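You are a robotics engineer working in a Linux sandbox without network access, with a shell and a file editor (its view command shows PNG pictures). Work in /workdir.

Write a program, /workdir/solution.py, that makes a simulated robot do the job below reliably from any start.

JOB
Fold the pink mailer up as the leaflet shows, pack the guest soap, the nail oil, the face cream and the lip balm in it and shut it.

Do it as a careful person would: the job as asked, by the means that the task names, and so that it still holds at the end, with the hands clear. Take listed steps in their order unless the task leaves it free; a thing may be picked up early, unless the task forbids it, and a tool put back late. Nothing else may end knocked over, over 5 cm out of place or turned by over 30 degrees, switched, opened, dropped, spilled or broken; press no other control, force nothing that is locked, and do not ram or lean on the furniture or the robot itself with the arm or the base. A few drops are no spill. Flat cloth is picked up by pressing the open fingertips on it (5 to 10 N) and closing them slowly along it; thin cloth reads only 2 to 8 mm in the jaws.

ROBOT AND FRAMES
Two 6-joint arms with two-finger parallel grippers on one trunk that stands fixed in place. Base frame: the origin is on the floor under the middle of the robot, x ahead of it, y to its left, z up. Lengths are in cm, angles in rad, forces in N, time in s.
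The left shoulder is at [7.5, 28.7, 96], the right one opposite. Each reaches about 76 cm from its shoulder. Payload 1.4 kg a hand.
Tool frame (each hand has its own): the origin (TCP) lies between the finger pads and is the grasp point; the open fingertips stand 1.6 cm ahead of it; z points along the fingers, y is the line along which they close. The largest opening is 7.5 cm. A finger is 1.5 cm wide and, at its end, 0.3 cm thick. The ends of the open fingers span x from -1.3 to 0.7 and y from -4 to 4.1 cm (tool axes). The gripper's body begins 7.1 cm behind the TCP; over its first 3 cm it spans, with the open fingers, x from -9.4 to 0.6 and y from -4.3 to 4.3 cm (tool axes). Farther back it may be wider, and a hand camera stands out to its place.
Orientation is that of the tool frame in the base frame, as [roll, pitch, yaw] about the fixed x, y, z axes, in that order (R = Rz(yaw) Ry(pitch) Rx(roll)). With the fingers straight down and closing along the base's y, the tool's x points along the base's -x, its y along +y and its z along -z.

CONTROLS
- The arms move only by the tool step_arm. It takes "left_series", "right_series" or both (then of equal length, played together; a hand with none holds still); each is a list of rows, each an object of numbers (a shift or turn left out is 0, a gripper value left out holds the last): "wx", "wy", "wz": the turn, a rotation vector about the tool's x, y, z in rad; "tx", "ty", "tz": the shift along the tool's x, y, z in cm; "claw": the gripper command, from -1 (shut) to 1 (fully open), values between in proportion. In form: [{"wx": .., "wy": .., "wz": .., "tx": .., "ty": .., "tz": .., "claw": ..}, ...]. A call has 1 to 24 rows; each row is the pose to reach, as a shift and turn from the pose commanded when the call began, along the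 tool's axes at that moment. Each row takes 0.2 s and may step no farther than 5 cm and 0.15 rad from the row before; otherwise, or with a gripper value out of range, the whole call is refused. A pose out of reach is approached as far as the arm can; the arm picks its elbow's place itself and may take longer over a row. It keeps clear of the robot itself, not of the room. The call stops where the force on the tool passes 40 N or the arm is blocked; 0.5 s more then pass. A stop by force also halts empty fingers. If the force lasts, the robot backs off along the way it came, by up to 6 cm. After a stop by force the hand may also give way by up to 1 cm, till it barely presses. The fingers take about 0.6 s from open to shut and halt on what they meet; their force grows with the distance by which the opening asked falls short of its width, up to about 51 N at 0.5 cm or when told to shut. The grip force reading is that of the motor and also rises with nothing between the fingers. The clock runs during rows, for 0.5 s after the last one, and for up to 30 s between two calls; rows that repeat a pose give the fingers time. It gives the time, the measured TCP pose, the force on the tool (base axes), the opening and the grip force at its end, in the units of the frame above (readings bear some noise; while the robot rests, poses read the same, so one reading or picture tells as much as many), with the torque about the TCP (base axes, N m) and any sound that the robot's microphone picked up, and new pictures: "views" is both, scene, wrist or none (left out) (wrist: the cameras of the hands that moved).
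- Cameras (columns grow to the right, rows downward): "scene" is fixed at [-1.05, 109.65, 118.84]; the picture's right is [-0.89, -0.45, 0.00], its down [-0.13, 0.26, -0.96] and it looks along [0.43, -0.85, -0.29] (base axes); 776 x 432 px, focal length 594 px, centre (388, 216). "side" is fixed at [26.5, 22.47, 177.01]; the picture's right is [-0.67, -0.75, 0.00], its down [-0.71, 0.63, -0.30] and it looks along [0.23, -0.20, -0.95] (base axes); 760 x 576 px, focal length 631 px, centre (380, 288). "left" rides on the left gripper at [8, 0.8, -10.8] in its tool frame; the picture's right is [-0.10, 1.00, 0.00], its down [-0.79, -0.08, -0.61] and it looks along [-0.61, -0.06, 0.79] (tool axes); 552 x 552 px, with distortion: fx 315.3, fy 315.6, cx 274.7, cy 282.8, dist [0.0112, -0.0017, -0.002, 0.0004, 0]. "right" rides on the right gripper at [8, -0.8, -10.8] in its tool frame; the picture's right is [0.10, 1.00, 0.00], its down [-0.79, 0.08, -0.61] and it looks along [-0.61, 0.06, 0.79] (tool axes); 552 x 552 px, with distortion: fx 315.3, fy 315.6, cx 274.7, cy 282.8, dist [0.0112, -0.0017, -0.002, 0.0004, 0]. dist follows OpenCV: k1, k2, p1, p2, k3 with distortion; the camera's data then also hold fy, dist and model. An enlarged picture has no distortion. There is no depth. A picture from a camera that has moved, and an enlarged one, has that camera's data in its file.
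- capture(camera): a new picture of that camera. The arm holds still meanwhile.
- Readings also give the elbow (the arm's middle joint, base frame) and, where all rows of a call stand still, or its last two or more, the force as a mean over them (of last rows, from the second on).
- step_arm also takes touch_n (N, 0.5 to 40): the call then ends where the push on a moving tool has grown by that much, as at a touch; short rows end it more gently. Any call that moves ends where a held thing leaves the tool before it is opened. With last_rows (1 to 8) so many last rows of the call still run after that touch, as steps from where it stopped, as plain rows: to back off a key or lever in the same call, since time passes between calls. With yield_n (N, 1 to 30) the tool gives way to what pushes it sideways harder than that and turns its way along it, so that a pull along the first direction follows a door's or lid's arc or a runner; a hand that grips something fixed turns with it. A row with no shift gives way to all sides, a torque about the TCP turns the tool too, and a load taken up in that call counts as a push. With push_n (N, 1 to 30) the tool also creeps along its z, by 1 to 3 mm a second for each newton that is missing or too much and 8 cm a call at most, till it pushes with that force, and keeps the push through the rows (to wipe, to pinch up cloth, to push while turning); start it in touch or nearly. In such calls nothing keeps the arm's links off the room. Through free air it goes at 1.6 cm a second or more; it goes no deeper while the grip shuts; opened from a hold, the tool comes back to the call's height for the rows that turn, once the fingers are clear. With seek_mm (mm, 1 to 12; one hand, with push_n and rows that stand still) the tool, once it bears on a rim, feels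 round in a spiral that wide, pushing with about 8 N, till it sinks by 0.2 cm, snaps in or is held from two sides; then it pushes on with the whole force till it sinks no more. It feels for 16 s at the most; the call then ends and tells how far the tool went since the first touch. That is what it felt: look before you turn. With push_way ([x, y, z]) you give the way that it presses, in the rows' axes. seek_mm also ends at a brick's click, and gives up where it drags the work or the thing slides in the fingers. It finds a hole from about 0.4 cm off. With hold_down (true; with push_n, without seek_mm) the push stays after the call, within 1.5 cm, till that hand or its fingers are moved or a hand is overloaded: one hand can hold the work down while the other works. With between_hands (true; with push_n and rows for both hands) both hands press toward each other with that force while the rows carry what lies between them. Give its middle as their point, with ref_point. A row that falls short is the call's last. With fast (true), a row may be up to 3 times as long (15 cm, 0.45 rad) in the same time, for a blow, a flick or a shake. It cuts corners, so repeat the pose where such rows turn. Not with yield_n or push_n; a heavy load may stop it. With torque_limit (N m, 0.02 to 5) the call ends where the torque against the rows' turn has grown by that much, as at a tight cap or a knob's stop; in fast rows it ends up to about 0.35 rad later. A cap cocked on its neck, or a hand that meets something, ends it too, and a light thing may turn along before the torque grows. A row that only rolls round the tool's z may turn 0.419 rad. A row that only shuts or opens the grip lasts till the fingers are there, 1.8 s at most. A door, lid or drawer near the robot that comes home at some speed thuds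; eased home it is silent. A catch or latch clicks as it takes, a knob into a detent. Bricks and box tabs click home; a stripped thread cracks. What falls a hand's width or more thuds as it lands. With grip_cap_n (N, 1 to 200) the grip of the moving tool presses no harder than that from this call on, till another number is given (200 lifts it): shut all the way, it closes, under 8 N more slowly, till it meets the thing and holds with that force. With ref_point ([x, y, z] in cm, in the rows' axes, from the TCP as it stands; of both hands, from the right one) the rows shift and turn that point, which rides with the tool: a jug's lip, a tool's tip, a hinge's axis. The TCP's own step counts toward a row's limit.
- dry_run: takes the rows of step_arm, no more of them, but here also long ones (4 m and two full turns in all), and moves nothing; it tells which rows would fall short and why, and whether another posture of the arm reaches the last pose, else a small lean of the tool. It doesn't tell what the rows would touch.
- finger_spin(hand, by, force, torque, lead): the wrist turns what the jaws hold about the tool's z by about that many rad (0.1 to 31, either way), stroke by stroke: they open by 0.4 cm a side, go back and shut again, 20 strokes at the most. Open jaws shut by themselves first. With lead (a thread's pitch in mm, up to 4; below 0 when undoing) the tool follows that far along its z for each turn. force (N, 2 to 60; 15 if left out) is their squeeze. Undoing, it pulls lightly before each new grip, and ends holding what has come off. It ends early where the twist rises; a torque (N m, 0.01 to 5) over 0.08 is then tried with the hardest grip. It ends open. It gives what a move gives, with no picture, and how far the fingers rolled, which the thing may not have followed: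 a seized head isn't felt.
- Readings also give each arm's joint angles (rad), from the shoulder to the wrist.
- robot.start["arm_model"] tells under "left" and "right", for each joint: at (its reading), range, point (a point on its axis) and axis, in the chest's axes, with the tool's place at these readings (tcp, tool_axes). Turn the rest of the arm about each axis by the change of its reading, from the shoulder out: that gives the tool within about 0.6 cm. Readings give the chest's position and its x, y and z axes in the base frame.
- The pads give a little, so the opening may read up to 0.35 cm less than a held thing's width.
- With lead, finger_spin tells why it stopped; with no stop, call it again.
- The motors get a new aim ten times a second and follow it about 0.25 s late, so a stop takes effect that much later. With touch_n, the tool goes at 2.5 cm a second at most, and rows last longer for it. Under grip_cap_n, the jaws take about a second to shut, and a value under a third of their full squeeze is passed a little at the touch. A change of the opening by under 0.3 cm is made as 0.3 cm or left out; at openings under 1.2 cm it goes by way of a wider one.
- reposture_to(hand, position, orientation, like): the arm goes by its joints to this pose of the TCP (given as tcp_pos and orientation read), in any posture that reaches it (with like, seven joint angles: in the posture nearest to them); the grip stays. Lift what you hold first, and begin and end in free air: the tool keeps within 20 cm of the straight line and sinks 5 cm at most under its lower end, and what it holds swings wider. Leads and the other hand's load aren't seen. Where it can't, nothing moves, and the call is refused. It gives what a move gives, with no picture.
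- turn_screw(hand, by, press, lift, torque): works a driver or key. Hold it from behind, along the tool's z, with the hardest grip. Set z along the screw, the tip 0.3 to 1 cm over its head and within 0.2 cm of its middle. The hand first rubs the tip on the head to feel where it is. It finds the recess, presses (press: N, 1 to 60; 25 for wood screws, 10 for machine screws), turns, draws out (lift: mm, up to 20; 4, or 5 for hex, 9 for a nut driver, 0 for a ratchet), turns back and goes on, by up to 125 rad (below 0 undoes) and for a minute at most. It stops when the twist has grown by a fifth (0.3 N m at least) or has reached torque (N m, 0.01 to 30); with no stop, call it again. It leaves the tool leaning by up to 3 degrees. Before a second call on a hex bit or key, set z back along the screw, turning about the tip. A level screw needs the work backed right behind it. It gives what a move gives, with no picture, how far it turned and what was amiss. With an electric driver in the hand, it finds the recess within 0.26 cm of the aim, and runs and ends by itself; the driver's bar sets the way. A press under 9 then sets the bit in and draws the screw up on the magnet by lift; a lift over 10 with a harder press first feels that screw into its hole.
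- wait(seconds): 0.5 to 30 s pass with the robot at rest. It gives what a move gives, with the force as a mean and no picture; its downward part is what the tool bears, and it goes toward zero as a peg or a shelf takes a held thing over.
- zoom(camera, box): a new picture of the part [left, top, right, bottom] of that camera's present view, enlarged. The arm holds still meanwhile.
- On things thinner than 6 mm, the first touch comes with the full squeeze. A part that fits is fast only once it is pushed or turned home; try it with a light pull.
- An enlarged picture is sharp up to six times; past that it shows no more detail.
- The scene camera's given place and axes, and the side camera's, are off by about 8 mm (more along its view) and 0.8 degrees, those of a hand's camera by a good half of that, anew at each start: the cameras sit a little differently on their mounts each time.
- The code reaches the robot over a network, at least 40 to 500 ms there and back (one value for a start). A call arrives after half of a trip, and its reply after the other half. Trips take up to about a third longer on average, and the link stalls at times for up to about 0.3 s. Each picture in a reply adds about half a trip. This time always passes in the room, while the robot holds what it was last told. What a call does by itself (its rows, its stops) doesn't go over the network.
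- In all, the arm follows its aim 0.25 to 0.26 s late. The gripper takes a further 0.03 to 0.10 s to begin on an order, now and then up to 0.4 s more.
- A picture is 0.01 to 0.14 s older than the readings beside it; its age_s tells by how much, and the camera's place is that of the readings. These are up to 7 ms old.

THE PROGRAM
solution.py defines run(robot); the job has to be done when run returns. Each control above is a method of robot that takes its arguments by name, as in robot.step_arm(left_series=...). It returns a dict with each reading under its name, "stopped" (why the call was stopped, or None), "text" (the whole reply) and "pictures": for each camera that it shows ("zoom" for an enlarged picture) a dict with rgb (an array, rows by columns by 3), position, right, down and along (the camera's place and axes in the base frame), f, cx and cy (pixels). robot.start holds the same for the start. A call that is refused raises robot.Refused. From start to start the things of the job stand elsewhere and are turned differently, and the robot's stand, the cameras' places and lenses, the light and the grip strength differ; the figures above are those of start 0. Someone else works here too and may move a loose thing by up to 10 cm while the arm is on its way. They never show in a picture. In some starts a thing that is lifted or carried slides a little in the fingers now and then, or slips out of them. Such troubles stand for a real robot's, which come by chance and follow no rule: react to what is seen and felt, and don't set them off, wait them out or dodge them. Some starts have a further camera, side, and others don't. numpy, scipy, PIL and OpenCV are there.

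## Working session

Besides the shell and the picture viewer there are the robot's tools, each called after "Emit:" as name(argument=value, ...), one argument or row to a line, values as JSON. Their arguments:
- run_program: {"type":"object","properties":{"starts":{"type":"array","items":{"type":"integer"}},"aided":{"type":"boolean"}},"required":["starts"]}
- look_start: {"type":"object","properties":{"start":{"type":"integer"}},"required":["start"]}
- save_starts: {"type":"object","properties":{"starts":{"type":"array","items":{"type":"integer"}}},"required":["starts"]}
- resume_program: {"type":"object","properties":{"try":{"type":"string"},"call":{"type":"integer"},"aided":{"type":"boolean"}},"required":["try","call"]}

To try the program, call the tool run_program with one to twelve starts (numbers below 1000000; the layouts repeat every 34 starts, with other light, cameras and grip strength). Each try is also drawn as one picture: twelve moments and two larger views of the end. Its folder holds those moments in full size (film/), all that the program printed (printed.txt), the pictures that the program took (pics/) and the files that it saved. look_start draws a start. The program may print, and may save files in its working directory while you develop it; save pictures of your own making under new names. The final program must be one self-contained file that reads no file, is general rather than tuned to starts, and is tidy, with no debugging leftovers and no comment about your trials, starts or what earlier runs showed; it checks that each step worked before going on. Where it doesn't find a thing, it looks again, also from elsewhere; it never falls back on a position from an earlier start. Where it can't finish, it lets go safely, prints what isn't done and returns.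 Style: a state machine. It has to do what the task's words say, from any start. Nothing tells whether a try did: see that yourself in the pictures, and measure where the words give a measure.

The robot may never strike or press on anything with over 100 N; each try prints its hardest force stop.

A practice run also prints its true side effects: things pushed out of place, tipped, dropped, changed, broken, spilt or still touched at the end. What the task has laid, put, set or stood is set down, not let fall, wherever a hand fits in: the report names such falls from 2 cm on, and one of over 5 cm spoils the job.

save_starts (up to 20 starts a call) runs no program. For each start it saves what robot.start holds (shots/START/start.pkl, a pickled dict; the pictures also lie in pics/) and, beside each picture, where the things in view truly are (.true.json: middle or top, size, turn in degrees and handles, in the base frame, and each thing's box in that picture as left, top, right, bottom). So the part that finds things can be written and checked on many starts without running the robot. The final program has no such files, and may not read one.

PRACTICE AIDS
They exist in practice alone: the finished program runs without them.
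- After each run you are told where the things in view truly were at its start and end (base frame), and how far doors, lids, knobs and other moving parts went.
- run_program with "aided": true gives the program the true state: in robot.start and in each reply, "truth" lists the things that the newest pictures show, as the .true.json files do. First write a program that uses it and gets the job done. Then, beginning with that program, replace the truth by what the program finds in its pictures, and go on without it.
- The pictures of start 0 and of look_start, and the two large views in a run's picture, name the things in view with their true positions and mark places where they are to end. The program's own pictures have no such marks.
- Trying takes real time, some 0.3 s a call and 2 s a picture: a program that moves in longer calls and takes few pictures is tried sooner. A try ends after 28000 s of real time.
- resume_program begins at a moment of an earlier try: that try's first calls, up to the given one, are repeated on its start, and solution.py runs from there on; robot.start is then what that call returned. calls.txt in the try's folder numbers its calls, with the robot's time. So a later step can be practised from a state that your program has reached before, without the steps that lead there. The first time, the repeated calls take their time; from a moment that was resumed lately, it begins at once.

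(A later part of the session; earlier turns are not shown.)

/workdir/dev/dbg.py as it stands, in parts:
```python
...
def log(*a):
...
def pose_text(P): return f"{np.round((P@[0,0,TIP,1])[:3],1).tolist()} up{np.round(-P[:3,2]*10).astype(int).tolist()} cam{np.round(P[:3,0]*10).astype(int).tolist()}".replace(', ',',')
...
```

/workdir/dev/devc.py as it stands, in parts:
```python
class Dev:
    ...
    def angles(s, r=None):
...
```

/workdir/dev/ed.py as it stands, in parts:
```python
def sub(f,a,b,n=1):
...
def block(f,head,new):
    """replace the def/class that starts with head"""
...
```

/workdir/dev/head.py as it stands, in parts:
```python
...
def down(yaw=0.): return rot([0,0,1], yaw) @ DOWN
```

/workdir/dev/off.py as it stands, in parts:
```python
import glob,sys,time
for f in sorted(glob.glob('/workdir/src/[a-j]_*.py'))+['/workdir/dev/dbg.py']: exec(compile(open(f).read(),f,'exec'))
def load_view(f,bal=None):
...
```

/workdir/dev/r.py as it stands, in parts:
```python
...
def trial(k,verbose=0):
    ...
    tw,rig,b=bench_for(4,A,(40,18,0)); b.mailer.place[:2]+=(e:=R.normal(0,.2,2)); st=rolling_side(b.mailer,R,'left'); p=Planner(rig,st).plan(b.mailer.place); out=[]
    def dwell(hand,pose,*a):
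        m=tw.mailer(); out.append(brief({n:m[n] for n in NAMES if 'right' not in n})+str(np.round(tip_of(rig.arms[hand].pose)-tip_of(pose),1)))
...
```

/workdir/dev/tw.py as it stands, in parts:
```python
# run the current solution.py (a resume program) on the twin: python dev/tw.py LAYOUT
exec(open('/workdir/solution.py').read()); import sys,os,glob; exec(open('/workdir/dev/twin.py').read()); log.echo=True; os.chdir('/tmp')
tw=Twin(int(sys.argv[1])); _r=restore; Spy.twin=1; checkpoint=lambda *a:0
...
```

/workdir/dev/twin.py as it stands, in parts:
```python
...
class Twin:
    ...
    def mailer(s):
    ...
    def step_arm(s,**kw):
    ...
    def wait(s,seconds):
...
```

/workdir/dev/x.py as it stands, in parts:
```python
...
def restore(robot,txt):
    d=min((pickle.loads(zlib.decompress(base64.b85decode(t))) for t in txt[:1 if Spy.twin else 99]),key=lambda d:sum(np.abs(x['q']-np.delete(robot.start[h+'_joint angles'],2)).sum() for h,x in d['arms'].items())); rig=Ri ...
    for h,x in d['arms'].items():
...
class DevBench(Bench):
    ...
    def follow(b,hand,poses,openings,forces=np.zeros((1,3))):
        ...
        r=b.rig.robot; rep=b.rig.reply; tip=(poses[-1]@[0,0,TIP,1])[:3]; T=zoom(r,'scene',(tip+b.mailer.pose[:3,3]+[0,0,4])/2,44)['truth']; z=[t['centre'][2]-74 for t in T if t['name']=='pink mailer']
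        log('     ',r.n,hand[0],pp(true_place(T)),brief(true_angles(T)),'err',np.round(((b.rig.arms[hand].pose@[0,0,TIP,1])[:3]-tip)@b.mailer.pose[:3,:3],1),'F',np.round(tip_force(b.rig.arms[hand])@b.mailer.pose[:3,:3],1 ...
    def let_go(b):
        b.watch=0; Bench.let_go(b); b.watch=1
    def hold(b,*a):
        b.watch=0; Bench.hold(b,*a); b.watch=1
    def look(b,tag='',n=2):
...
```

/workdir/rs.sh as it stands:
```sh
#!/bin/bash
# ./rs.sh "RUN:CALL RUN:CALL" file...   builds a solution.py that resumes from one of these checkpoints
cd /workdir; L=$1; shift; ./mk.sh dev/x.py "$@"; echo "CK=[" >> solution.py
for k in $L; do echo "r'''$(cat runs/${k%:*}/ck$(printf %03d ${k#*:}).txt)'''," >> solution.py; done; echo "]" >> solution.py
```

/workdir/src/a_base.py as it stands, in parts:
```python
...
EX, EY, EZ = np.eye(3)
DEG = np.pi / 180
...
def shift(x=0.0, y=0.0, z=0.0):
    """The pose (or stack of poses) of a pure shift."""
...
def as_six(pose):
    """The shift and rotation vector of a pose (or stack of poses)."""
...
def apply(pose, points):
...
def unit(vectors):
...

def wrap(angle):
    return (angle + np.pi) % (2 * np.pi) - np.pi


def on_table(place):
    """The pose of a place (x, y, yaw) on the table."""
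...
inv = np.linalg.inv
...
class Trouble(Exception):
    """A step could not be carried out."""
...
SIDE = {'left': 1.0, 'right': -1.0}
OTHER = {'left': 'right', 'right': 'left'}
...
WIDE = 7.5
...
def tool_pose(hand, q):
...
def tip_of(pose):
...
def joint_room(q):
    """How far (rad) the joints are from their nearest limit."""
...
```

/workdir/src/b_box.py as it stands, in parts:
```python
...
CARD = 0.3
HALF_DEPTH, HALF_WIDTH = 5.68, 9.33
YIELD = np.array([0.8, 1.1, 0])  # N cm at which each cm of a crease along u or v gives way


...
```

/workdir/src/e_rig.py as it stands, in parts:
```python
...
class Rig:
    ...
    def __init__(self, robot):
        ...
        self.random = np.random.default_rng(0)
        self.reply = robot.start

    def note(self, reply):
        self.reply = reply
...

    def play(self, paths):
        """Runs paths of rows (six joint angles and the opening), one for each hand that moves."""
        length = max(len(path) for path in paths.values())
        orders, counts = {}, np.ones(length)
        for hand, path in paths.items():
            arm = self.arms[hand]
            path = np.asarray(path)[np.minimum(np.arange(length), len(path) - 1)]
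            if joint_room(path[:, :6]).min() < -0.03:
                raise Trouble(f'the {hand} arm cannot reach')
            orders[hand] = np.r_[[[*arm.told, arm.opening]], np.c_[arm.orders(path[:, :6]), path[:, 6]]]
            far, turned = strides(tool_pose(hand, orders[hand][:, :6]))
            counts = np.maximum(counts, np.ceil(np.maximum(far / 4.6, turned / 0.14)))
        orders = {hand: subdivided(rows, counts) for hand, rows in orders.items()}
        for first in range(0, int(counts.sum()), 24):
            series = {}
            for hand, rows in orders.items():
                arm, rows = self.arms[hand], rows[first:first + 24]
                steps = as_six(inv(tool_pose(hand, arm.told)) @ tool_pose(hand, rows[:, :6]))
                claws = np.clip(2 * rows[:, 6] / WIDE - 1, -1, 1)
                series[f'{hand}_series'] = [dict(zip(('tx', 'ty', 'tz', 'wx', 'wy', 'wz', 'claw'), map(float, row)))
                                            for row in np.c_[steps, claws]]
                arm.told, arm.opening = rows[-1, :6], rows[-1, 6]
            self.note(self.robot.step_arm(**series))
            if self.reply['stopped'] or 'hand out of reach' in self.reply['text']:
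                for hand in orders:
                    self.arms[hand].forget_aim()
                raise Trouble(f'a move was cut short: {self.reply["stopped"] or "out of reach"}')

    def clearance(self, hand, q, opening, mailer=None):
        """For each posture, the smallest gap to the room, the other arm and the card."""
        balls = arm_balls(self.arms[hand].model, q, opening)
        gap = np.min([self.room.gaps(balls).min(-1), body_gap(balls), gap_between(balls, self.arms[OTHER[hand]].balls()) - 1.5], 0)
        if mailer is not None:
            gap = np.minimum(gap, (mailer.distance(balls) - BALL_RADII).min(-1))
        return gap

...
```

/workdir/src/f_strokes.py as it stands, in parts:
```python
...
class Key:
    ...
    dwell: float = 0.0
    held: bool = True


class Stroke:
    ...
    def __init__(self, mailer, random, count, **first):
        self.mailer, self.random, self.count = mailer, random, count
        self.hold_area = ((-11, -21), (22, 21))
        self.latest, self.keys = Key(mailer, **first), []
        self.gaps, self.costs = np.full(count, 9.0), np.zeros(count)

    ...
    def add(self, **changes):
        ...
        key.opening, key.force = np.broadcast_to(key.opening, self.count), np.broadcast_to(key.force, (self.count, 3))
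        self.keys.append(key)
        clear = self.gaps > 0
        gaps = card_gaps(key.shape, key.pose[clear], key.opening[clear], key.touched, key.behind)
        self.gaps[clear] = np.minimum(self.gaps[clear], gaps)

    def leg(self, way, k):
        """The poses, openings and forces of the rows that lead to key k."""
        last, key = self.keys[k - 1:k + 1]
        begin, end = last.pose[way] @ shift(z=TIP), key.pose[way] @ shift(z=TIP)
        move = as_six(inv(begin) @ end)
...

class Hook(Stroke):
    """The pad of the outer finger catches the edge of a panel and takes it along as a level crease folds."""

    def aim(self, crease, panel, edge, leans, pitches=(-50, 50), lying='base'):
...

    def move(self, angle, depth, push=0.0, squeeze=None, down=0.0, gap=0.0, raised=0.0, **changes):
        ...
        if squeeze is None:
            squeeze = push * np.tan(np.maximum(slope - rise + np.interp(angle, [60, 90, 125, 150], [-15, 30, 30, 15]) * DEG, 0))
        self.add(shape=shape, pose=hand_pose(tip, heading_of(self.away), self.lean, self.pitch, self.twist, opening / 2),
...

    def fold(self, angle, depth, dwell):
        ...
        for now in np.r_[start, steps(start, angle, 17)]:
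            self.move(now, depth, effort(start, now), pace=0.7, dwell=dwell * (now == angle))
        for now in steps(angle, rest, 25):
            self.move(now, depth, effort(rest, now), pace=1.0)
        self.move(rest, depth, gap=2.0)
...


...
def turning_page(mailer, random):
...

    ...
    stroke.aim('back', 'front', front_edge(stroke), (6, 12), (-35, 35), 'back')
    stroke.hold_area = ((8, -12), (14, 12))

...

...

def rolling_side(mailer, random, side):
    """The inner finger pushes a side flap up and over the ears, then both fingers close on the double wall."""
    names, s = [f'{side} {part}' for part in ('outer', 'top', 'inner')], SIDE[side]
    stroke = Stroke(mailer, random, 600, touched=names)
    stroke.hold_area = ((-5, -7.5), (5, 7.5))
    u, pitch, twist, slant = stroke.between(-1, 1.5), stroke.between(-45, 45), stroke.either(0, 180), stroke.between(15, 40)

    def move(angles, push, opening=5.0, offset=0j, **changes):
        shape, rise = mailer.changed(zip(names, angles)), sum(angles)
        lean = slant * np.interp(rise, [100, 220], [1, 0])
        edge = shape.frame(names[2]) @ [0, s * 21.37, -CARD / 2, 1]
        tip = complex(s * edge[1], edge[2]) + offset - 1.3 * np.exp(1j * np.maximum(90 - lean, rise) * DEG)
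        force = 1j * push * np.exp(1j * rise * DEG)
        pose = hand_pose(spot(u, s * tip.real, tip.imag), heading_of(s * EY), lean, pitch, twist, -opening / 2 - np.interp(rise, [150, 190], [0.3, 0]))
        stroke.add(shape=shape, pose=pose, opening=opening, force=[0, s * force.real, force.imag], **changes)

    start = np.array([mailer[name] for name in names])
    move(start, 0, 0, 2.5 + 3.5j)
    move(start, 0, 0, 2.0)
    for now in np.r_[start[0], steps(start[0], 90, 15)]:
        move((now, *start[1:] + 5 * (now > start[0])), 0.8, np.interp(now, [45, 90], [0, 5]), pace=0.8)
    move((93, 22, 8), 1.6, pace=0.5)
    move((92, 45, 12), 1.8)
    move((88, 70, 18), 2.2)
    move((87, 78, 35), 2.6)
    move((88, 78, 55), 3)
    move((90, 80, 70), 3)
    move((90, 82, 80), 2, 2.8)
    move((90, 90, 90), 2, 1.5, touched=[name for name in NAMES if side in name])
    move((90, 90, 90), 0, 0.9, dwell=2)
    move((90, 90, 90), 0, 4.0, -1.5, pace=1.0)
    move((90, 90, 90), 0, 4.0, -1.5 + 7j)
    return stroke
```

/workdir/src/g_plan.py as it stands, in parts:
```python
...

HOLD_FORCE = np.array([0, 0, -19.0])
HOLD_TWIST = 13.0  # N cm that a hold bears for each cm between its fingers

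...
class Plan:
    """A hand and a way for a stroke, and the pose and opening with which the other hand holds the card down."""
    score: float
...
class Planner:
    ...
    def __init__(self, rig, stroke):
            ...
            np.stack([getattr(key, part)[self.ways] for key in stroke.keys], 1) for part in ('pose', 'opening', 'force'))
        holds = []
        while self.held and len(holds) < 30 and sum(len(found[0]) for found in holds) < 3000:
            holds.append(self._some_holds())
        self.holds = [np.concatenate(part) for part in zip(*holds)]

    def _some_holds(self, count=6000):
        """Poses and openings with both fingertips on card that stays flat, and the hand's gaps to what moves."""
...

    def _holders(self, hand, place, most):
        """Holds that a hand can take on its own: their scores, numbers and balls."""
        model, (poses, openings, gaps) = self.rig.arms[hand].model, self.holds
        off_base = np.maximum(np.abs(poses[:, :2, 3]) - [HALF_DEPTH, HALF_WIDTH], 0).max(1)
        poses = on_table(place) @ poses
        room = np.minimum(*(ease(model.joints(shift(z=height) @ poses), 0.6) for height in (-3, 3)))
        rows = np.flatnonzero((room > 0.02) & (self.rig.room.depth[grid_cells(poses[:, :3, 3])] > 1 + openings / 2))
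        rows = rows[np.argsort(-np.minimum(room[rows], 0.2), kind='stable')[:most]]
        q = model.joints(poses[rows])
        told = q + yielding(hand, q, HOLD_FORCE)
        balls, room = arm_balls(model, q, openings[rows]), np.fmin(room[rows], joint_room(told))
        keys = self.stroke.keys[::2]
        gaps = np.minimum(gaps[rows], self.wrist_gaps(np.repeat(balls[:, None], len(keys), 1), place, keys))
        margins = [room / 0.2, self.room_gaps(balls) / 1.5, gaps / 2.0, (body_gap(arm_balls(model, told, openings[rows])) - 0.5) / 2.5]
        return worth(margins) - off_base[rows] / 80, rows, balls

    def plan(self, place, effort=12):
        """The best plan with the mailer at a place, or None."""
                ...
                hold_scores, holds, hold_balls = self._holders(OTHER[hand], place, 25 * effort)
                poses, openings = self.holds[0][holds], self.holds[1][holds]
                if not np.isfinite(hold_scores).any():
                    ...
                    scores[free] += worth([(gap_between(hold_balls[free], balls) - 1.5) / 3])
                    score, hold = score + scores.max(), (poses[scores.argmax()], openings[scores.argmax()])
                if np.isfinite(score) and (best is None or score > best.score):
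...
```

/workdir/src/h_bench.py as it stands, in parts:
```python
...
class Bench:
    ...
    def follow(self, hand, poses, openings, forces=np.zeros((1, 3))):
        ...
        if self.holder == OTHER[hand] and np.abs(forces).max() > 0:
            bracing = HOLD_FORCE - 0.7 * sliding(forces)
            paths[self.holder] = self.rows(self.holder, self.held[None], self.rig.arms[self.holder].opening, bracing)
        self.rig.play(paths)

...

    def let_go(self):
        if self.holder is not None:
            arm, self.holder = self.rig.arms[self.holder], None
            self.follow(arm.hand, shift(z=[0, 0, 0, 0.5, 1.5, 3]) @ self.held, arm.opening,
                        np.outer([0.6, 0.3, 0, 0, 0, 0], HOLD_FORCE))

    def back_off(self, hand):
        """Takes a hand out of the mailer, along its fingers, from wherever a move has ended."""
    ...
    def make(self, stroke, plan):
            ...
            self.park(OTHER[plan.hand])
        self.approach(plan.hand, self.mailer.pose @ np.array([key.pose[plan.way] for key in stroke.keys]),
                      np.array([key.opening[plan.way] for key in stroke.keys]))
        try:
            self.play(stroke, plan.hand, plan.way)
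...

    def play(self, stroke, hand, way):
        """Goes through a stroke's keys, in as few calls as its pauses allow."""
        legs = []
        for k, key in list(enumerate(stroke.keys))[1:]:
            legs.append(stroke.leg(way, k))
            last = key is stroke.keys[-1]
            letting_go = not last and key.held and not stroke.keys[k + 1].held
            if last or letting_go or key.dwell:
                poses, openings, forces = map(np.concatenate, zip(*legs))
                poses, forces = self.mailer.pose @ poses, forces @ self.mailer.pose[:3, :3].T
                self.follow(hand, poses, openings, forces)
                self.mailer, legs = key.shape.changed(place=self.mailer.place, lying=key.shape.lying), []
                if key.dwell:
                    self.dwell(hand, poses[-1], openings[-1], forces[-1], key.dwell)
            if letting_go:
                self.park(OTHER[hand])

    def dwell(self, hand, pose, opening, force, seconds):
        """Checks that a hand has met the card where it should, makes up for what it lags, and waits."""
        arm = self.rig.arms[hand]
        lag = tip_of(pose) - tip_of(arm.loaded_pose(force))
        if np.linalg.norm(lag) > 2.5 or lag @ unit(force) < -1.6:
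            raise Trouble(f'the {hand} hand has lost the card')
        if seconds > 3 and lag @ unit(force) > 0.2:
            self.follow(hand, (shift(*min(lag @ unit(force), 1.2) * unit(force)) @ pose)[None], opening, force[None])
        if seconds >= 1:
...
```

View /workdir/pics/sheet.png

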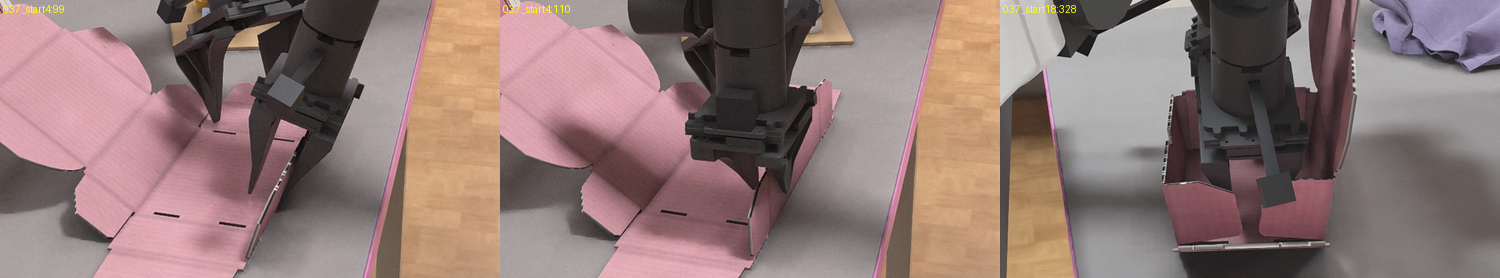

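```bash
cd /workdir && cat dev/ed.py && sed -n 1,22p src/a_base.py && sed -n 150,163p src/a_base.py && sed -n 1,66p src/d_room.py && sed -n 8,14p dev/t0.py && grep -n "plan_text" -A4 dev/*.py | grep -v "^dev/x.py\|^dev/t0" | head -12; cat mk.sh; grep -n "range\|limit" dev/twin.py | cut -c1-260
```

```text
def sub(f,a,b,n=1):
    import glob
    f=f if '/' in f else glob.glob(f'/workdir/src/{f}_*.py')[0]
    s=open(f).read(); assert a in s,(f,a); open(f,'w').write(s.replace(a,b) if n==0 else s.replace(a,b,n))
def block(f,head,new):
    """replace the def/class that starts with head"""
    import glob,re
    f=f if '/' in f else glob.glob(f'/workdir/src/{f}_*.py')[0]
    L=open(f).read().split('\n'); i=[k for k,l in enumerate(L) if l.lstrip().startswith(head)]; assert len(i)==1,(f,head,i); i=i[0]
    ind=len(L[i])-len(L[i].lstrip()); j=i+1
    while j<len(L) and (not L[j].strip() or len(L[j])-len(L[j].lstrip())>ind): j+=1
    while not L[j-1].strip(): j-=1
    if not new:
        while j<len(L) and not L[j].strip(): j+=1
    open(f,'w').write('\n'.join(L[:i]+(new.strip('\n').split('\n') if new else [])+L[j:]))
"""Folds the pink mailer, packs the four things in it and shuts it.

Lengths are in cm. A pose is a 4x4 matrix. The mailer's own frame has its origin in the middle
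of its base, u from the front wall to the back wall, v to the left and z up from the table.
"""
import contextlib
import dataclasses
import itertools

import cv2
import numpy as np
from scipy import ndimage
from scipy.spatial import ConvexHull
from scipy.spatial.distance import cdist
from scipy.spatial.transform import Rotation

# ---------------------------------------------------------------- geometry

EX, EY, EZ = np.eye(3)
DEG = np.pi / 180
TABLE = 74.0

        axis = links[j][..., :3, 1] if j < 4 else SIDE[hand] * links[j][..., :3, 0]
        lever = sum(mass * (middle - at[j]) for link, middle, mass in masses if link >= j)
        torques[..., j] = 0.0981 * (lever[..., 0] * axis[..., 1] - lever[..., 1] * axis[..., 0])
    return torques


def yielding(hand, q, force):
    """How far the soft joints give when the fingertips push with a force (N)."""
    links, s = link_poses(hand, q), SIDE[hand]
    axes = np.stack([link[..., :3, :3] @ axis for link, axis in zip(links, (-s * EZ, EY, EY, EY, s * EX, -s * EZ))], -2)
    pivots = np.stack([link[..., :3, 3] for link in links[:5] + links[4:5]], -2)
    moves = np.cross(axes, apply(links[5], TIP * EZ[None]) - pivots)
    return (moves * np.asarray(force)[..., None, :]).sum(-1) / JOINT_STIFFNESS



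# ---------------------------------------------------------------- keeping clear

def _hand_balls():
    """Balls that cover a hand: x, y, z and radius in the tool frame, and the finger (-1, 0, 1) that carries each."""
    finger = ((0.15, 0.15, (0.45, -0.45)), (1.0, 0.25, (0.35, -1.1)), (2.0, 0.35, (0.25, -0.75, -1.75)),
              (3.0, 0.52, (0.1, -1.1, -2.3)), (4.0, 0.75, (-0.15, -1.5, -2.95)), (5.5, 1.1, (-0.5, -2.5, -4.5)),
              (7.0, 1.4, (-0.8, -3.2, -5.6, -8.0)))
    balls = [(x, side * radius, TIP - back, radius, side) for back, radius, xs in finger for x in xs for side in (-1, 1)]
    balls += [(x, y, -8.3, 1.5, 0) for x in (-1, -4.4, -7.8) for y in (-2.9, 0, 2.9)]
    balls += [(-4.4, 0, -12, 3.0, 0), (-4.4, 0, -16.6, 3.3, 0), (8.7, 0, -11.7, 1.7, 0), (5.5, 0, -11.5, 1.0, 0),
              (2.5, 0, -11.5, 1.0, 0)]
    return np.array(balls)


HAND_BALLS = _hand_balls()
WRIST_BALLS = np.array([(6.7, 0, -7.6, 3.7), (6.4, 0, -4.5, 3.2)])
FOREARM_BALLS = np.array([(25, 0, 5.7, 5.2), (20.5, 0, 5.8, 5.2), (15, 0, 5, 5.7), (9, 0, 4.5, 6.8), (2.5, 0, 4.5, 8.4),
                          (-0.5, 0, 0, 6.8)])
UPPER_BALLS = np.array([(0, 0, 0, 6), (0, 0, 7, 5), (0, 0, 13, 4.5), (0, 0, 19, 4.5)])
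BALL_RADII = np.r_[HAND_BALLS[:, 3], WRIST_BALLS[:, 3], FOREARM_BALLS[:, 3], UPPER_BALLS[:, 3]]
BEHIND_TIP = np.r_[TIP - HAND_BALLS[:, 2], [20] * len(WRIST_BALLS), [30] * len(FOREARM_BALLS), [60] * len(UPPER_BALLS)]


def hand_balls(pose, opening):
    return apply(pose, HAND_BALLS[:, :3] + np.asarray(opening, float)[..., None, None] / 2 * HAND_BALLS[:, 4:] * EY)


def arm_balls(model, q, opening):
    """The middles of the balls that cover an arm."""
    links = model.links(q)
    return np.concatenate([hand_balls(links[5], opening), apply(links[3], WRIST_BALLS[:, :3]),
                           apply(links[2], FOREARM_BALLS[:, :3]), apply(links[1], UPPER_BALLS[:, :3])], -2)


def _outer_balls():
    """Enough of the balls to tell how near two arms are."""
    middles, chosen = hand_balls(np.eye(4), WIDE), []
    for k in np.argsort(-HAND_BALLS[:, 3], kind='stable'):
        if all(np.linalg.norm(middles[k] - middles[j]) + HAND_BALLS[k, 3] - HAND_BALLS[j, 3] > 2.5 for j in chosen):
            chosen.append(k)
    return np.r_[chosen, 0, 1, len(HAND_BALLS):len(BALL_RADII)]


OUTER_BALLS = _outer_balls()


def gap_between(balls, others):
    """For each posture of one arm, its smallest gap to the other arm in any of its postures."""
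    balls, others, radii = balls[..., OUTER_BALLS, :], others[..., OUTER_BALLS, :].reshape(-1, 3), BALL_RADII[OUTER_BALLS]
    apart = np.unique(np.round(others / 1.5) @ [1e6, 1e3, 1] + np.resize(radii, len(others)) / 10, return_index=True)[1]
    distance = (cdist(balls.reshape(-1, 3), others[apart]) - radii[apart % len(radii)]).min(1)
    return (distance.reshape(balls.shape[:-1]) - radii).min(-1)


def body_gap(balls):
    """For each posture of an arm, its smallest gap to the robot's platform, its mast and its own upper arm."""
    x, y, z = np.moveaxis(balls, -1, 0)
    platform = np.hypot(np.maximum(x - 15.5, 0), np.maximum(np.abs(z - 86) - 4, 0))
    shoulder, upward = balls[..., -4:-3, :], unit(balls[..., -1:, :] - balls[..., -4:-3, :])
    along = np.clip(((balls - shoulder) * upward).sum(-1, keepdims=True), 0, UPPER_ARM)
    upper_arm = np.linalg.norm(balls - shoulder - along * upward, axis=-1) - 5.5
    return (np.minimum(np.hypot(x + 1, y) - 4, np.where(BEHIND_TIP < 30, np.minimum(platform, upper_arm), 99)) - BALL_RADII).min(-1)


def bench_for(n,angles={},place=None):
    tw,rig=twin_rig(n); b=Bench(rig); tw.put(tw.mailer().changed(angles,None if place is None else np.array(place)*[1,1,DEG])); tw.wait(1); b.mailer=tw.mailer()
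    def look(*a): b.mailer=tw.mailer(); tw.say()
    b.look=look; mk=b.make
    def make(st,p): print(plan_text(st,p)); b.before(); mk(st,p)
    b.make=make; b.before=lambda:0
    for h in SIDE: rig.travel(h,PARKED[h])
dev/dbg.py:58:def plan_text(st,p): return f"   plan {p.hand} {p.score:.2f} {pose_text(st.keys[1].pose[p.way])}"+('' if p.hold is None else f" hold {pose_text(p.hold[0])} {p.hold[1]:.1f}")
--
dev/f6.py:24:    log(plan_text(st,p)); b.hold(OTHER[p.hand],*p.hold); b.approach(p.hand,b.mailer.pose@st.keys[0].pose[p.way][None],WIDE)
dev/f6.py-25-    for H,down,lean,pace in itertools.product((7,10),(2.5,6),(5,12),(.5,2)):
dev/f6.py-26-        out.clear(); b.play(S(H,down,lean,pace,0),p.hand,p.way); d=follow.place-b.mailer.place; b.mailer=b.mailer.changed(place=follow.place)
dev/f6.py-27-        log(rig.robot.n,(H,down,lean,pace),*out[:4],pp(d) if np.abs(d*[1,1,15]).max()>.25 else '')
--
--
#!/bin/bash
cd /workdir; cat src/[a-j]_*.py dev/dbg.py "$@" > solution.py
17:        fing=''.join(f'<body gravcomp="1"><joint name="{h}f{sg}" type="slide" axis="0 {sg} 0" damping="150" armature=".5"/>'+''.join(G(f'type="mesh" mesh="f{sg}{k}"',.02) for k in range(3))+'</body>' for sg in (1,-1))
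22:        act+=''.join(f'<position joint="{h}{j}" kp="{KP[j]}"/>' for j in range(6))+''.join(f'<position joint="{h}f{sg}" kp="20000" forcerange="-50 50"/>' for sg in (1,-1))
37:        j=f'<joint name="c{i}" axis="{_v(CREASE_AXIS[i])}" stiffness="{L}" damping="{L*.06}" armature="2e-5" range="{PAR["neg"]*DEG} {(120 if "inner" in n or "top" in n else 178)*DEG}"/>' if i else '<freejoint name="box"/>'
38:        return f'<body name="p{i}" pos="{_v(CREASE_AT[i]-CREASE_AT[max(PARENT[i],0)])}">{j}{g}'+''.join(panel(k) for k in range(len(NAMES)) if PARENT[k]==i)+'</body>'
54:        s.qa={h:m.joint(h+'0').qposadr[0] for h in SIDE}; s.ca=m.joint('c1').qposadr[0]; s.ci=np.array([m.joint(f'c{i}').qposadr[0] for i in range(1,17)]); s.cj=[m.joint(f'c{i}').id for i in range(1,17)]; s.k0=m.jnt_stiffness[s.cj]/PAR['K']*np.r_[[PAR['My']
78:        for i in range(len(list(S.values())[0])):
82:            for j in range(10): s.d.ctrl+=(b-a)/10; s.tick()
83:        for j in range(25): s.tick()
88:        for j in range(int(seconds*50)): s.tick()
91:        X=np.stack(np.meshgrid(np.arange(W)+.5-cx,np.arange(H)+.5-cy,[f]),-1).reshape(-1,3); r=unit(X)@C[:3,:3].T; g=np.zeros(len(r),np.int32); t=np.zeros(len(r)); N=np.zeros(3*len(r))
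98:        for k,l in enumerate([f'{s.d.time:.1f} tilt {ml.tilt:.0f}']+[' '.join(w[i:i+5]) for i in range(0,len(w),5)]): cv2.putText(im,l,(2,10+10*k),0,.33,(255,255,0),1,cv2.LINE_AA)
103:        cv2.imwrite('/workdir/pics/sheet.png',np.vstack([np.hstack(ims[i:i+cols]) for i in range(0,len(ims),cols)])[...,::-1])
```

```bash
cd /workdir && cat > /tmp/e.py <<'E'
exec(open('/workdir/dev/ed.py').read())
sub('f','''    held: bool = True
''','''    held: bool = True
    steered: bool = False
''')
sub('f','''        self.hold_area = ((-11, -21), (22, 21))
''','''        self.holding = lambda: holding_down(self, (-11, -21), (22, 21))
''')
sub('f','''        self.keys.append(key)
        clear = self.gaps > 0
        gaps = card_gaps(key.shape, key.pose[clear], key.opening[clear], key.touched, key.behind)
        self.gaps[clear] = np.minimum(self.gaps[clear], gaps)
''','''        self.keys.append(key)
        if changes.keys() & {'shape', 'pose', 'opening'}:
            self.keep_clear(key.shape)

    def keep_clear(self, shape):
        key, clear = self.latest, self.gaps > 0
        gaps = card_gaps(shape, key.pose[clear], key.opening[clear], key.touched, key.behind)
        self.gaps[clear] = np.minimum(self.gaps[clear], gaps)
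''')
sub('f','''

class Hook(Stroke):''','''

def holding_down(work, low, high):
    """Both fingertips press on card between two corners that stays flat while the other hand works."""
    shapes = sorted((key.shape for key in work.keys if key.held), key=lambda shape: -shape.angles.sum())
    flat = np.flatnonzero(np.all([shape.frames()[:, 2, 2] > np.cos(8 * DEG) for shape in shapes], 0))
    ways = work.random.uniform([*low, -180, -56, 2], [*high, 180, 30, 7], (80000, 5))
    for x, y in itertools.product((-1, 1), (-1j, 1j)):
        corner = ways[:, :2] @ [1, 1j] + (x + y * (ways[:, 4] / 2 + 0.7)) * np.exp(1j * ways[:, 2] * DEG)
        ways = ways[np.isin(panel_at(np.c_[corner.real, corner.imag]), flat)]
    u, v, heading, pitch, opening = ways[:10000].T
    stroke = Stroke(work.mailer, work.random, len(u), touched=np.array(NAMES)[flat], behind=6, opening=opening, pace=0.7)
    stroke.costs += np.maximum(np.maximum(np.abs(u) - HALF_DEPTH, np.abs(v) - HALF_WIDTH), 0) / 80
    for height in (3, 0):
        stroke.add(pose=hand_pose(spot(u, v, CARD + height), heading, 0, pitch))
    stroke.add(force=-19 * EZ, pace=1.3)
    for shape in shapes[::2]:
        stroke.keep_clear(shape)
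    return stroke


def holding_ears(mailer, random, side):
    """A fingertip presses on the slope of each ear of a side, which stands the front and the back wall upright."""
    ears, s = [f'{side} {wall} ear' for wall in WALLS], SIDE[side]
    stroke = Stroke(mailer, random, 1000, touched=ears, behind=2.5, pace=0.6)
    pitch, twist = stroke.between(-25, 25), stroke.either(0, 180)
    stroke.costs += np.abs(pitch) / 80
    points = [spot(end * (11.05 - 1.4 * share), s * (11.7 + 2.52 * share), 0)
              for end, share in ((-1, stroke.between(0.35, 0.55)), (1, stroke.between(0.15, 0.45)))]
    for done, raised, force in ((0, 3, 0), (0, 0, 0), (0.5, 0, 2), (1, 0, 3.5), (1, 0, 12)):
        shape = mailer.changed({wall: mailer[wall] + done * (92 - mailer[wall]) for wall in WALLS})
        front, back = (apply(shape.frame(ear), point) for ear, point in zip(ears, points))
        across = (back - front) @ [1, 0, 1j]
        stroke.add(shape=shape, opening=np.abs(across) - 0.6, force=-force * EZ, pace=0.6 + force / 20,
                   pose=hand_pose((front + back) / 2 + raised * EZ, heading_of(-EX), np.angle(across) / DEG, pitch, twist))
    return stroke


class Hook(Stroke):''')
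sub('f',"stroke.hold_area = ((8, -12), (14, 12))","stroke.holding = lambda: holding_down(stroke, (8, -12), (14, 12))")
sub('b',"HALF_DEPTH, HALF_WIDTH = 5.68, 9.33\n","HALF_DEPTH, HALF_WIDTH = 5.68, 9.33\nWALLS = ('front', 'back')\n")
sub('f',"effort(start, now), pace=0.7, dwell=dwell * (now == angle))","effort(start, now), pace=0.9, dwell=dwell * (now == angle), steered=now > start)")
sub('f',"self.move(now, depth, effort(rest, now), pace=1.0)","self.move(now, depth, effort(rest, now), pace=1.0, steered=False)")
sub('f',"[-15, 30, 30, 15]","[-15, 15, 25, 15]")
block('f','def rolling_side','''
def rolling_side(mailer, random, side):
    """The inner finger pushes a side flap up and over the ears, then both fingers close on the double wall."""
    names, s = [f'{side} {part}' for part in ('outer', 'top', 'inner')], SIDE[side]
    upright = mailer.changed({wall: 90 for wall in WALLS})
    stroke = Stroke(mailer, random, 600, touched=names)
    if mailer[f'{OTHER[side]} outer'] < 70:
        stroke.holding = lambda: holding_ears(mailer, random, OTHER[side])
    else:
        stroke.holding = lambda: holding_down(stroke, (-5, -7.5), (5, 7.5))
    u, pitch, twist, slant = stroke.between(-1, 1.5), stroke.between(-45, 45), stroke.either(0, 180), stroke.between(15, 40)

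    def move(angles, push, opening=5.0, offset=0j, **changes):
        shape, rise = upright.changed(zip(names, angles)), sum(angles)
        lean = slant * np.interp(rise, [100, 220], [1, 0])
        edge = shape.frame(names[2]) @ [0, s * 21.37, -CARD / 2, 1]
        edge = complex(s * edge[1], edge[2])
        tip = edge + offset - 1.3 * np.exp(1j * np.maximum(90 - lean, rise) * DEG)
        downward = max(np.angle(edge + 7) + (90 - rise) * DEG, 0)
        force = 1j * push * np.exp(1j * (rise * DEG + downward)) / np.cos(downward)
        pose = hand_pose(spot(u, s * tip.real, tip.imag), heading_of(s * EY), lean, pitch, twist, -opening / 2 - np.interp(rise, [150, 190], [0.3, 0]))
        stroke.add(shape=shape, pose=pose, opening=opening, force=[0, s * force.real, force.imag], **changes)

    start = np.array([mailer[name] for name in names])
    move(start, 0, 0, 2.5 + 3.5j)
    move(start, 0, 0, 2.0)
    for now in np.r_[start[0], steps(start[0], 90, 15)]:
        move((now, *start[1:] + 5 * (now > start[0])), 0.7 * effort(start[0], now), np.interp(now, [45, 90], [0, 5]), pace=0.8)
    move((91, 22, 8), 1.6, pace=0.7, steered=True)
    move((91, 45, 12), 1.8)
    move((90, 70, 16), 2.0)
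    move((89, 88, 25), 2.0)
    move((89, 92, 45), 2.2)
    move((90, 92, 62), 2.5)
    move((90, 90, 75), 2.5, 2.8)
    move((90, 90, 90), 2, 1.5, touched=[name for name in NAMES if side in name], steered=False)
    move((90, 90, 90), 0, 0.9, dwell=2)
    move((90, 90, 90), 0, 4.0, -1.5, pace=1.0)
    move((90, 90, 90), 0, 4.0, -1.5 + 7j)
    return stroke
''')
sub('g',"HOLD_FORCE = np.array([0, 0, -19.0])\n","")
sub('g','"""A hand and a way for a stroke, and the pose and opening with which the other hand holds the card down."""','"""A hand and a way for a stroke, and the stroke and way with which the other hand holds the card."""')
sub('g','''        holds = []
        while self.held and len(holds) < 30 and sum(len(found[0]) for found in holds) < 3000:
            holds.append(self._some_holds())
        self.holds = [np.concatenate(part) for part in zip(*holds)]
''','''        self.hold = stroke.holding() if self.held else None
''')
block('g','def _some_holds','')
block('g','def _holders','''
    def _holders(self, hand, place, most):
        """Holds that a hand can take on its own: their scores, ways and balls."""
        model, first, last = self.rig.arms[hand].model, self.hold.keys[0], self.hold.keys[-1]
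        ways = np.flatnonzero(self.hold.gaps > 0.3)[:3000]
        above, poses = on_table(place) @ first.pose[ways], on_table(place) @ last.pose[ways]
        room = np.minimum(*(ease(model.joints(ends), 0.6) for ends in (above, shift(z=-3) @ poses)))
        rows = np.flatnonzero((room > 0.02) & (self.rig.room.depth[grid_cells(poses[:, :3, 3])] > 1 + last.opening[ways] / 2))
        rows = rows[np.argsort(-np.minimum(room[rows], 0.2), kind='stable')[:most]]
        ways, q = ways[rows], model.joints(poses[rows])
        told, openings = q + yielding(hand, q, last.force[ways]), last.opening[ways]
        balls, room = arm_balls(model, q, openings), np.fmin(room[rows], joint_room(told))
        keys = self.stroke.keys[::2]
        gaps = np.minimum(self.hold.gaps[ways], self.wrist_gaps(np.repeat(balls[:, None], len(keys), 1), place, keys))
        margins = [room / 0.2, self.room_gaps(balls) / 1.5, gaps / 2.0, (body_gap(arm_balls(model, told, openings)) - 0.5) / 2.5]
        return worth(margins) - self.hold.costs[ways], ways, balls
''')
sub('g',"poses, openings = self.holds[0][holds], self.holds[1][holds]","poses, openings = self.hold.latest.pose[holds], self.hold.latest.opening[holds]")
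sub('g',"(poses[scores.argmax()], openings[scores.argmax()])","(self.hold, holds[scores.argmax()])")
sub('h','''            bracing = HOLD_FORCE - 0.7 * sliding(forces)
            paths[self.holder] = self.rows(self.holder, self.held[None], self.rig.arms[self.holder].opening, bracing)
''','''            pose, opening, force = (part[-1:] for part in self.held)
            paths[self.holder] = self.rows(self.holder, pose, opening, force - 0.7 * sliding(forces))
''')
block('h','def hold(','''
    def reach(self, stroke, hand, way):
        self.approach(hand, self.mailer.pose @ np.array([key.pose[way] for key in stroke.keys]),
                      np.array([key.opening[way] for key in stroke.keys]))

    def placed(self, legs):
        """The poses, openings and forces of legs of a stroke, in the robot's frame."""
        poses, openings, forces = map(np.concatenate, zip(*legs))
        return self.mailer.pose @ poses, openings, forces @ self.mailer.pose[:3, :3].T

    def hold(self, hand, stroke, way):
        self.reach(stroke, hand, way)
        self.holder, self.held = hand, self.placed([stroke.leg(way, k) for k in range(1, len(stroke.keys))])
        self.follow(hand, *self.held)
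        self.mailer = stroke.latest.shape
''')
block('h','def let_go','''
    def let_go(self):
        if self.holder is not None:
            hand, self.holder = self.holder, None
            rows = np.r_[len(self.held[0]) - 3:0:-2, 0]
            self.follow(hand, *(part[rows] for part in self.held))
''')
sub('h','''        self.approach(plan.hand, self.mailer.pose @ np.array([key.pose[plan.way] for key in stroke.keys]),
                      np.array([key.opening[plan.way] for key in stroke.keys]))
''','''        self.reach(stroke, plan.hand, plan.way)
''')
block('h','def play','''
    def play(self, stroke, hand, way):
        """Goes through a stroke's keys; at steered ones, the hand is led on by as much as it lags."""
        legs, lead, last_lead = [], np.zeros(3), np.zeros(3)
        for k, key in list(enumerate(stroke.keys))[1:]:
            legs.append(stroke.leg(way, k))
            last = key is stroke.keys[-1]
            letting_go = not last and key.held and not stroke.keys[k + 1].held
            if last or letting_go or key.dwell or key.steered:
                poses, openings, forces = self.placed(legs)
                lead = lead * key.steered
                leads = np.linspace(last_lead, lead, len(legs[0][0]) + 1)[np.minimum(np.arange(len(poses)) + 1, len(legs[0][0]))]
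                self.follow(hand, shift(*leads.T) @ poses, openings, forces)
                self.mailer, legs, last_lead = key.shape.changed(place=self.mailer.place, lying=key.shape.lying), [], lead
            if key.dwell or key.steered:
                lag = self.lag(hand, poses[-1], forces[-1])
                lead = capped(lead + 0.7 * lag * key.steered, 2.0)
                if key.dwell > 3 and lag @ unit(forces[-1]) > 0.2:
                    last_lead = lead = last_lead + min(lag @ unit(forces[-1]), 1.2) * unit(forces[-1])
                    self.follow(hand, shift(*lead) @ poses[-1:], openings[-1:], forces[-1:])
                if key.dwell >= 1:
                    self.rig.wait(key.dwell - 0.5)
            if letting_go:
                self.park(OTHER[hand])
''')
block('h','def dwell','''
    def lag(self, hand, pose, force):
        """How far a hand is short of a pose; it must have met the card about there."""
        lag = tip_of(pose) - tip_of(self.rig.arms[hand].loaded_pose(force))
        if np.linalg.norm(lag) > 2.5 or lag @ unit(force) < -1.6:
            raise Trouble(f'the {hand} hand has lost the card')
        return lag
''')
sub('a','''def wrap(angle):''','''def capped(vector, length):
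    return unit(vector) * min(np.linalg.norm(vector), length)


def wrap(angle):''')
sub('a',"import itertools\n","import itertools\nimport re\n")
block('e','def play','''
    def play(self, paths):
        """Runs paths of rows (six joint angles and the opening), one for each hand that moves."""
        length, orders = max(len(path) for path in paths.values()), {}
        for hand, path in paths.items():
            path = np.asarray(path)[np.minimum(np.arange(length), len(path) - 1)]
            if joint_room(path[:, :6]).min() < -0.03:
                raise Trouble(f'the {hand} arm cannot reach')
            orders[hand] = np.c_[self.arms[hand].orders(path[:, :6]), path[:, 6]]
        while any(len(rows) for rows in orders.values()):
            orders = self.step(orders)

    def step(self, orders):
        """Makes one call out of the first of these orders and returns those that are left."""
        orders = {hand: np.r_[[[*self.arms[hand].told, self.arms[hand].opening]], rows] for hand, rows in orders.items()}
        far, turned = np.max([strides(tool_pose(hand, rows[:, :6])) for hand, rows in orders.items()], 0)
        orders = {hand: subdivided(rows, np.ceil(np.maximum(far / 4.6, turned / 0.14) + 1e-6)) for hand, rows in orders.items()}
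        series, done = {}, 24
        for hand, rows in orders.items():
            arm, rows = self.arms[hand], rows[:done]
            moves = as_six(inv(tool_pose(hand, arm.told)) @ tool_pose(hand, rows[:, :6]))
            claws = np.clip(2 * rows[:, 6] / WIDE - 1, -1, 1)
            series[f'{hand}_series'] = [dict(zip(('tx', 'ty', 'tz', 'wx', 'wy', 'wz', 'claw'), map(float, row)))
                                        for row in np.c_[moves, claws]]
            arm.told, arm.opening = rows[-1, :6], rows[-1, 6]
        self.note(self.robot.step_arm(**series))
        if self.reply['stopped'] or 'hand out of reach' in self.reply['text']:
            for hand in orders:
                self.arms[hand].forget_aim()
            lost_touch = re.search(r'row (\\d+).*held thing left', self.reply['stopped'] or '')
            if self.carrying or not lost_touch:
                raise Trouble(f'a move was cut short: {self.reply["stopped"] or "out of reach"}')
            done = int(lost_touch[1])
        return {hand: rows[done:] for hand, rows in orders.items()}
''')
sub('e',"        self.reply = robot.start\n","        self.reply = robot.start\n        self.carrying = False\n")
sub('/workdir/dev/dbg.py','''f" hold {pose_text(p.hold[0])} {p.hold[1]:.1f}")''','''f" hold {pose_text(p.hold[0].latest.pose[p.hold[1]])} {p.hold[0].latest.opening[p.hold[1]]:.1f}")''')
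sub('/workdir/dev/x.py',"rig.arms={}","rig.arms={}; rig.carrying=False")
sub('/workdir/dev/twin.py','(120 if "inner" in n or "top" in n else 178)','(120 if "inner" in n or "top" in n else 136 if n in WALLS else 178)')
E
python /tmp/e.py; grep -n "HOLD_FORCE\|hold_area\|\.dwell(" src/*.py; cat > dev/f7.py <<'E'
def main(robot):
    b=restore(robot,CK)
    for s in SIDE:
        try: b.perform(rolling_side,s)
        except Trouble as t: log('TROUBLE',t)
        b.let_go(); b.look(n=1)
E
sed -i "s/'jaw',round(rep\[hand+'_opening'\],2))/'jaw',round(rep[hand+'_opening'],2),*[l for l in rep['text'].split('\\\\n') if 'sound' in l.lower() or 'click' in l.lower()])/; s/b.watch=0; Bench.hold(b,\*a); b.watch=1/b.watch=len(a[1].keys)>3; Bench.hold(b,*a); b.watch=1/" dev/x.py; ./rs.sh "037_start18:284" dev/f7.py; time timeout 500 python dev/tw.py 18 2>&1 | cut -c1-190
```

```text
   plan left -0.95 [-0.5,21.6,5.0] up[-5,5,7] cam[-9,-3,-4] hold [0.3,-9.3,5.0] up[-1,-3,10] cam[0,-10,-3] 3.1 call 0
      4 r (34.43 20.69 -8.7) front=74 back=76 lfe=85 lbe=81 lo=26 lw=14 rfe=74 rbe=75 ro=50 err [ 0.4 -4.8 -2.2] F [-1.6  3.3 -9.9] jaw 3.14
      8 l (34.01 18.53 -9.4) front=71 back=75 lfe=84 lbe=81 lo=27 lw=14 rfe=81 rbe=82 ro=68 err [-0.6 -0.7 -0.4] F [-0.2  0.2  0.6] jaw 5.0
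      10 l (34.01 18.55 -9.4) front=71 back=75 lfe=84 lbe=81 lo=27 lw=14 rfe=81 rbe=82 ro=68 err [-0.7 -0.6 -0.5] F [-0.2  0.1  0.6] jaw 5.0
      12 l (34.00 18.56 -9.3) front=71 back=74 lfe=84 lbe=81 lo=27 lw=14 rfe=81 rbe=82 ro=68 err [-0.9 -0.2 -0.7] F [-0.3  0.1  0.8] jaw 5.0
      14 l (34.00 18.58 -9.3) front=71 back=74 lfe=84 lbe=81 lo=27 lw=14 rfe=81 rbe=82 ro=68 err [-0.6  0.3 -0.4] F [ 0.3 -0.1 -0.6] jaw 5.0
      16 l (34.00 18.58 -9.3) front=71 back=74 lfe=84 lbe=81 lo=27 lw=14 rfe=81 rbe=82 ro=68 err [-0.4  0.7 -0.2] F [ 0.4  0.  -1. ] jaw 5.0
      18 l (33.99 18.58 -9.3) front=71 back=74 lfe=84 lbe=81 lo=27 lw=14 rfe=81 rbe=82 ro=68 err [-0.1  1.1  0. ] F [ 0.5  0.2 -1.2] jaw 5.0
      20 l (33.99 18.59 -9.3) front=70 back=73 lfe=84 lbe=81 lo=27 lw=14 rfe=80 rbe=82 ro=68 err [0.1 1.2 0.2] F [ 0.5  0.  -1.1] jaw 2.8
      22 l (34.04 19.66 -10.3) front=70 back=70 lfe=84 lbe=81 lo=26 lw=14 rfe=79 rbe=80 ro=65 err [ 0.1 -0.   0.1] F [ 0.6  0.1 -1.4] jaw 0.9
      25 l (34.17 20.63 -10.4) front=69 back=70 lfe=84 lbe=80 lo=26 lw=14 rfe=75 rbe=76 ro=59 err [ 0.  -0.  -0.1] F [-0.2  0.   0.4] jaw 4.0
37s  true (34.72 22.32 -10.1) front=64 back=63 lfe=84 lbe=80 lo=29 lw=14 rfe=72 rbe=87 ro=55 | est  
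     fit (-0.30 0.20 0.2) 
      33 r (30.22 23.51 19.5) front=63 back=55 lfe=84 lbe=80 lo=23 lt=3 lw=13 rfe=67 rbe=87 ro=43 err [-0.  -0.  -0.1] F [-0.  -0.2  0.1] jaw 0
      35 r (30.22 23.51 19.5) front=63 back=55 lfe=84 lbe=80 lo=23 lt=3 lw=13 rfe=67 rbe=87 ro=43 err [ 0.  -0.1 -0.1] F [-0.1  0.1  0.1] jaw 0
      37 r (30.22 23.51 19.5) front=63 back=55 lfe=84 lbe=80 lo=23 lt=3 lw=13 rfe=67 rbe=87 ro=43 err [0.  0.  0.1] F [-0.1 -0.1 -0. ] jaw 3.5
      39 r (30.22 23.51 19.5) front=63 back=55 lfe=84 lbe=80 lo=23 lt=3 lw=13 rfe=67 rbe=87 ro=43 err [-0.   0.   0.1] F [ 0.   0.2 -0.2] jaw 3.5
57s  true (30.22 23.51 19.5) front=63 back=55 lfe=84 lbe=80 lo=23 lt=3 lw=13 rfe=67 rbe=87 ro=43 | est  
     fit (-0.01 0.00 -0.0) 
81s  true (36.14 16.60 25.9) front=64 back=59 lfe=84 lbe=80 lo=24 lw=13 rfe=64 rbe=86 ro=35 | est  
     fit (-0.01 0.01 0.0) 
   plan right -1.19 [1.3,-20.8,6.2] up[-6,-5,6] cam[-8,4,-4] hold [0.4,9.5,5.0] up[-1,3,10] cam[0,10,-3] 3.3 call 54
      57 l (36.13 16.58 26.0) front=70 back=84 lfe=79 lbe=70 lo=23 lw=13 rfe=64 rbe=86 ro=36 err [-0.4  0.9 -0.3] F [ -0.3  -1.  -11.4] jaw 3.27
      60 r (36.14 16.50 26.2) front=63 back=86 lfe=73 lbe=70 lo=18 lw=13 rfe=91 rbe=90 ro=90 rt=19 ri=13 err [ 0.  -0.2 -0. ] F [ 0.3  1.7 -1.4] jaw 5.0
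      62 r (36.15 16.50 26.3) front=63 back=86 lfe=72 lbe=70 lo=17 lw=13 rfe=96 rbe=90 ro=90 rt=52 ri=14 err [ 0.1 -0.7 -0.2] F [ 0.3  2.  -1.8] jaw 4.99
      64 r (36.17 16.50 26.4) front=63 back=87 lfe=69 lbe=68 lo=14 lw=13 rfe=100 rbe=90 ro=90 rt=63 ri=26 err [ 0.1 -0.7 -0.2] F [-0.1  1.1 -1.9] jaw 5.0
      66 r (36.17 16.50 26.4) front=63 back=87 lfe=67 lbe=68 lo=14 lw=13 rfe=97 rbe=90 ro=90 rt=56 ri=55 err [ 0.2 -0.8  0.4] F [ 0.9  0.5 -3.4] jaw 5.0
      68 r (36.17 16.50 26.4) front=63 back=87 lfe=66 lbe=67 lo=13 lw=13 rfe=91 rbe=89 ro=89 rt=47 ri=87 err [ 0.4 -0.7  0.8] F [ 1.3 -0.3 -4. ] jaw 5.0
      70 r (36.17 16.50 26.4) front=63 back=87 lfe=64 lbe=67 lo=13 lw=13 rfe=89 rbe=89 ro=88 rt=43 ri=99 err [0.8 0.1 1.4] F [ 1.4 -1.5 -4.7] jaw 5.01
      72 r (36.21 16.42 26.5) front=63 back=88 lfe=61 lbe=66 lo=12 lw=13 rfe=89 rbe=90 ro=89 rt=36 ri=113 err [1.2 0.5 2. ] F [ 1.9 -2.2 -4.8] jaw 2.99
      74 r (36.20 16.39 26.3) front=64 back=88 lfe=60 lbe=66 lo=12 lw=13 rfe=90 rbe=89 ro=89 rt=51 ri=120 err [ 0.5 -0.1  0.9] F [ 0.6  0.  -1.4] jaw 1.41
      77 r (36.34 16.39 27.0) front=62 back=86 lfe=59 lbe=71 lo=19 lw=13 rfe=82 rbe=88 ro=53 rt=39 ri=66 err [0.  0.1 0.1] F [ 0.3 -0.3 -0.1] jaw 4.0
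112s  true (36.45 16.29 26.9) front=57 back=51 lfe=72 lbe=82 lo=23 lw=13 rfe=82 rbe=88 ro=52 rt=39 ri=66 | est  
     fit (0.00 0.02 0.0) 
real	0m23.066s
user	0m25.180s
sys	0m0.283s
```

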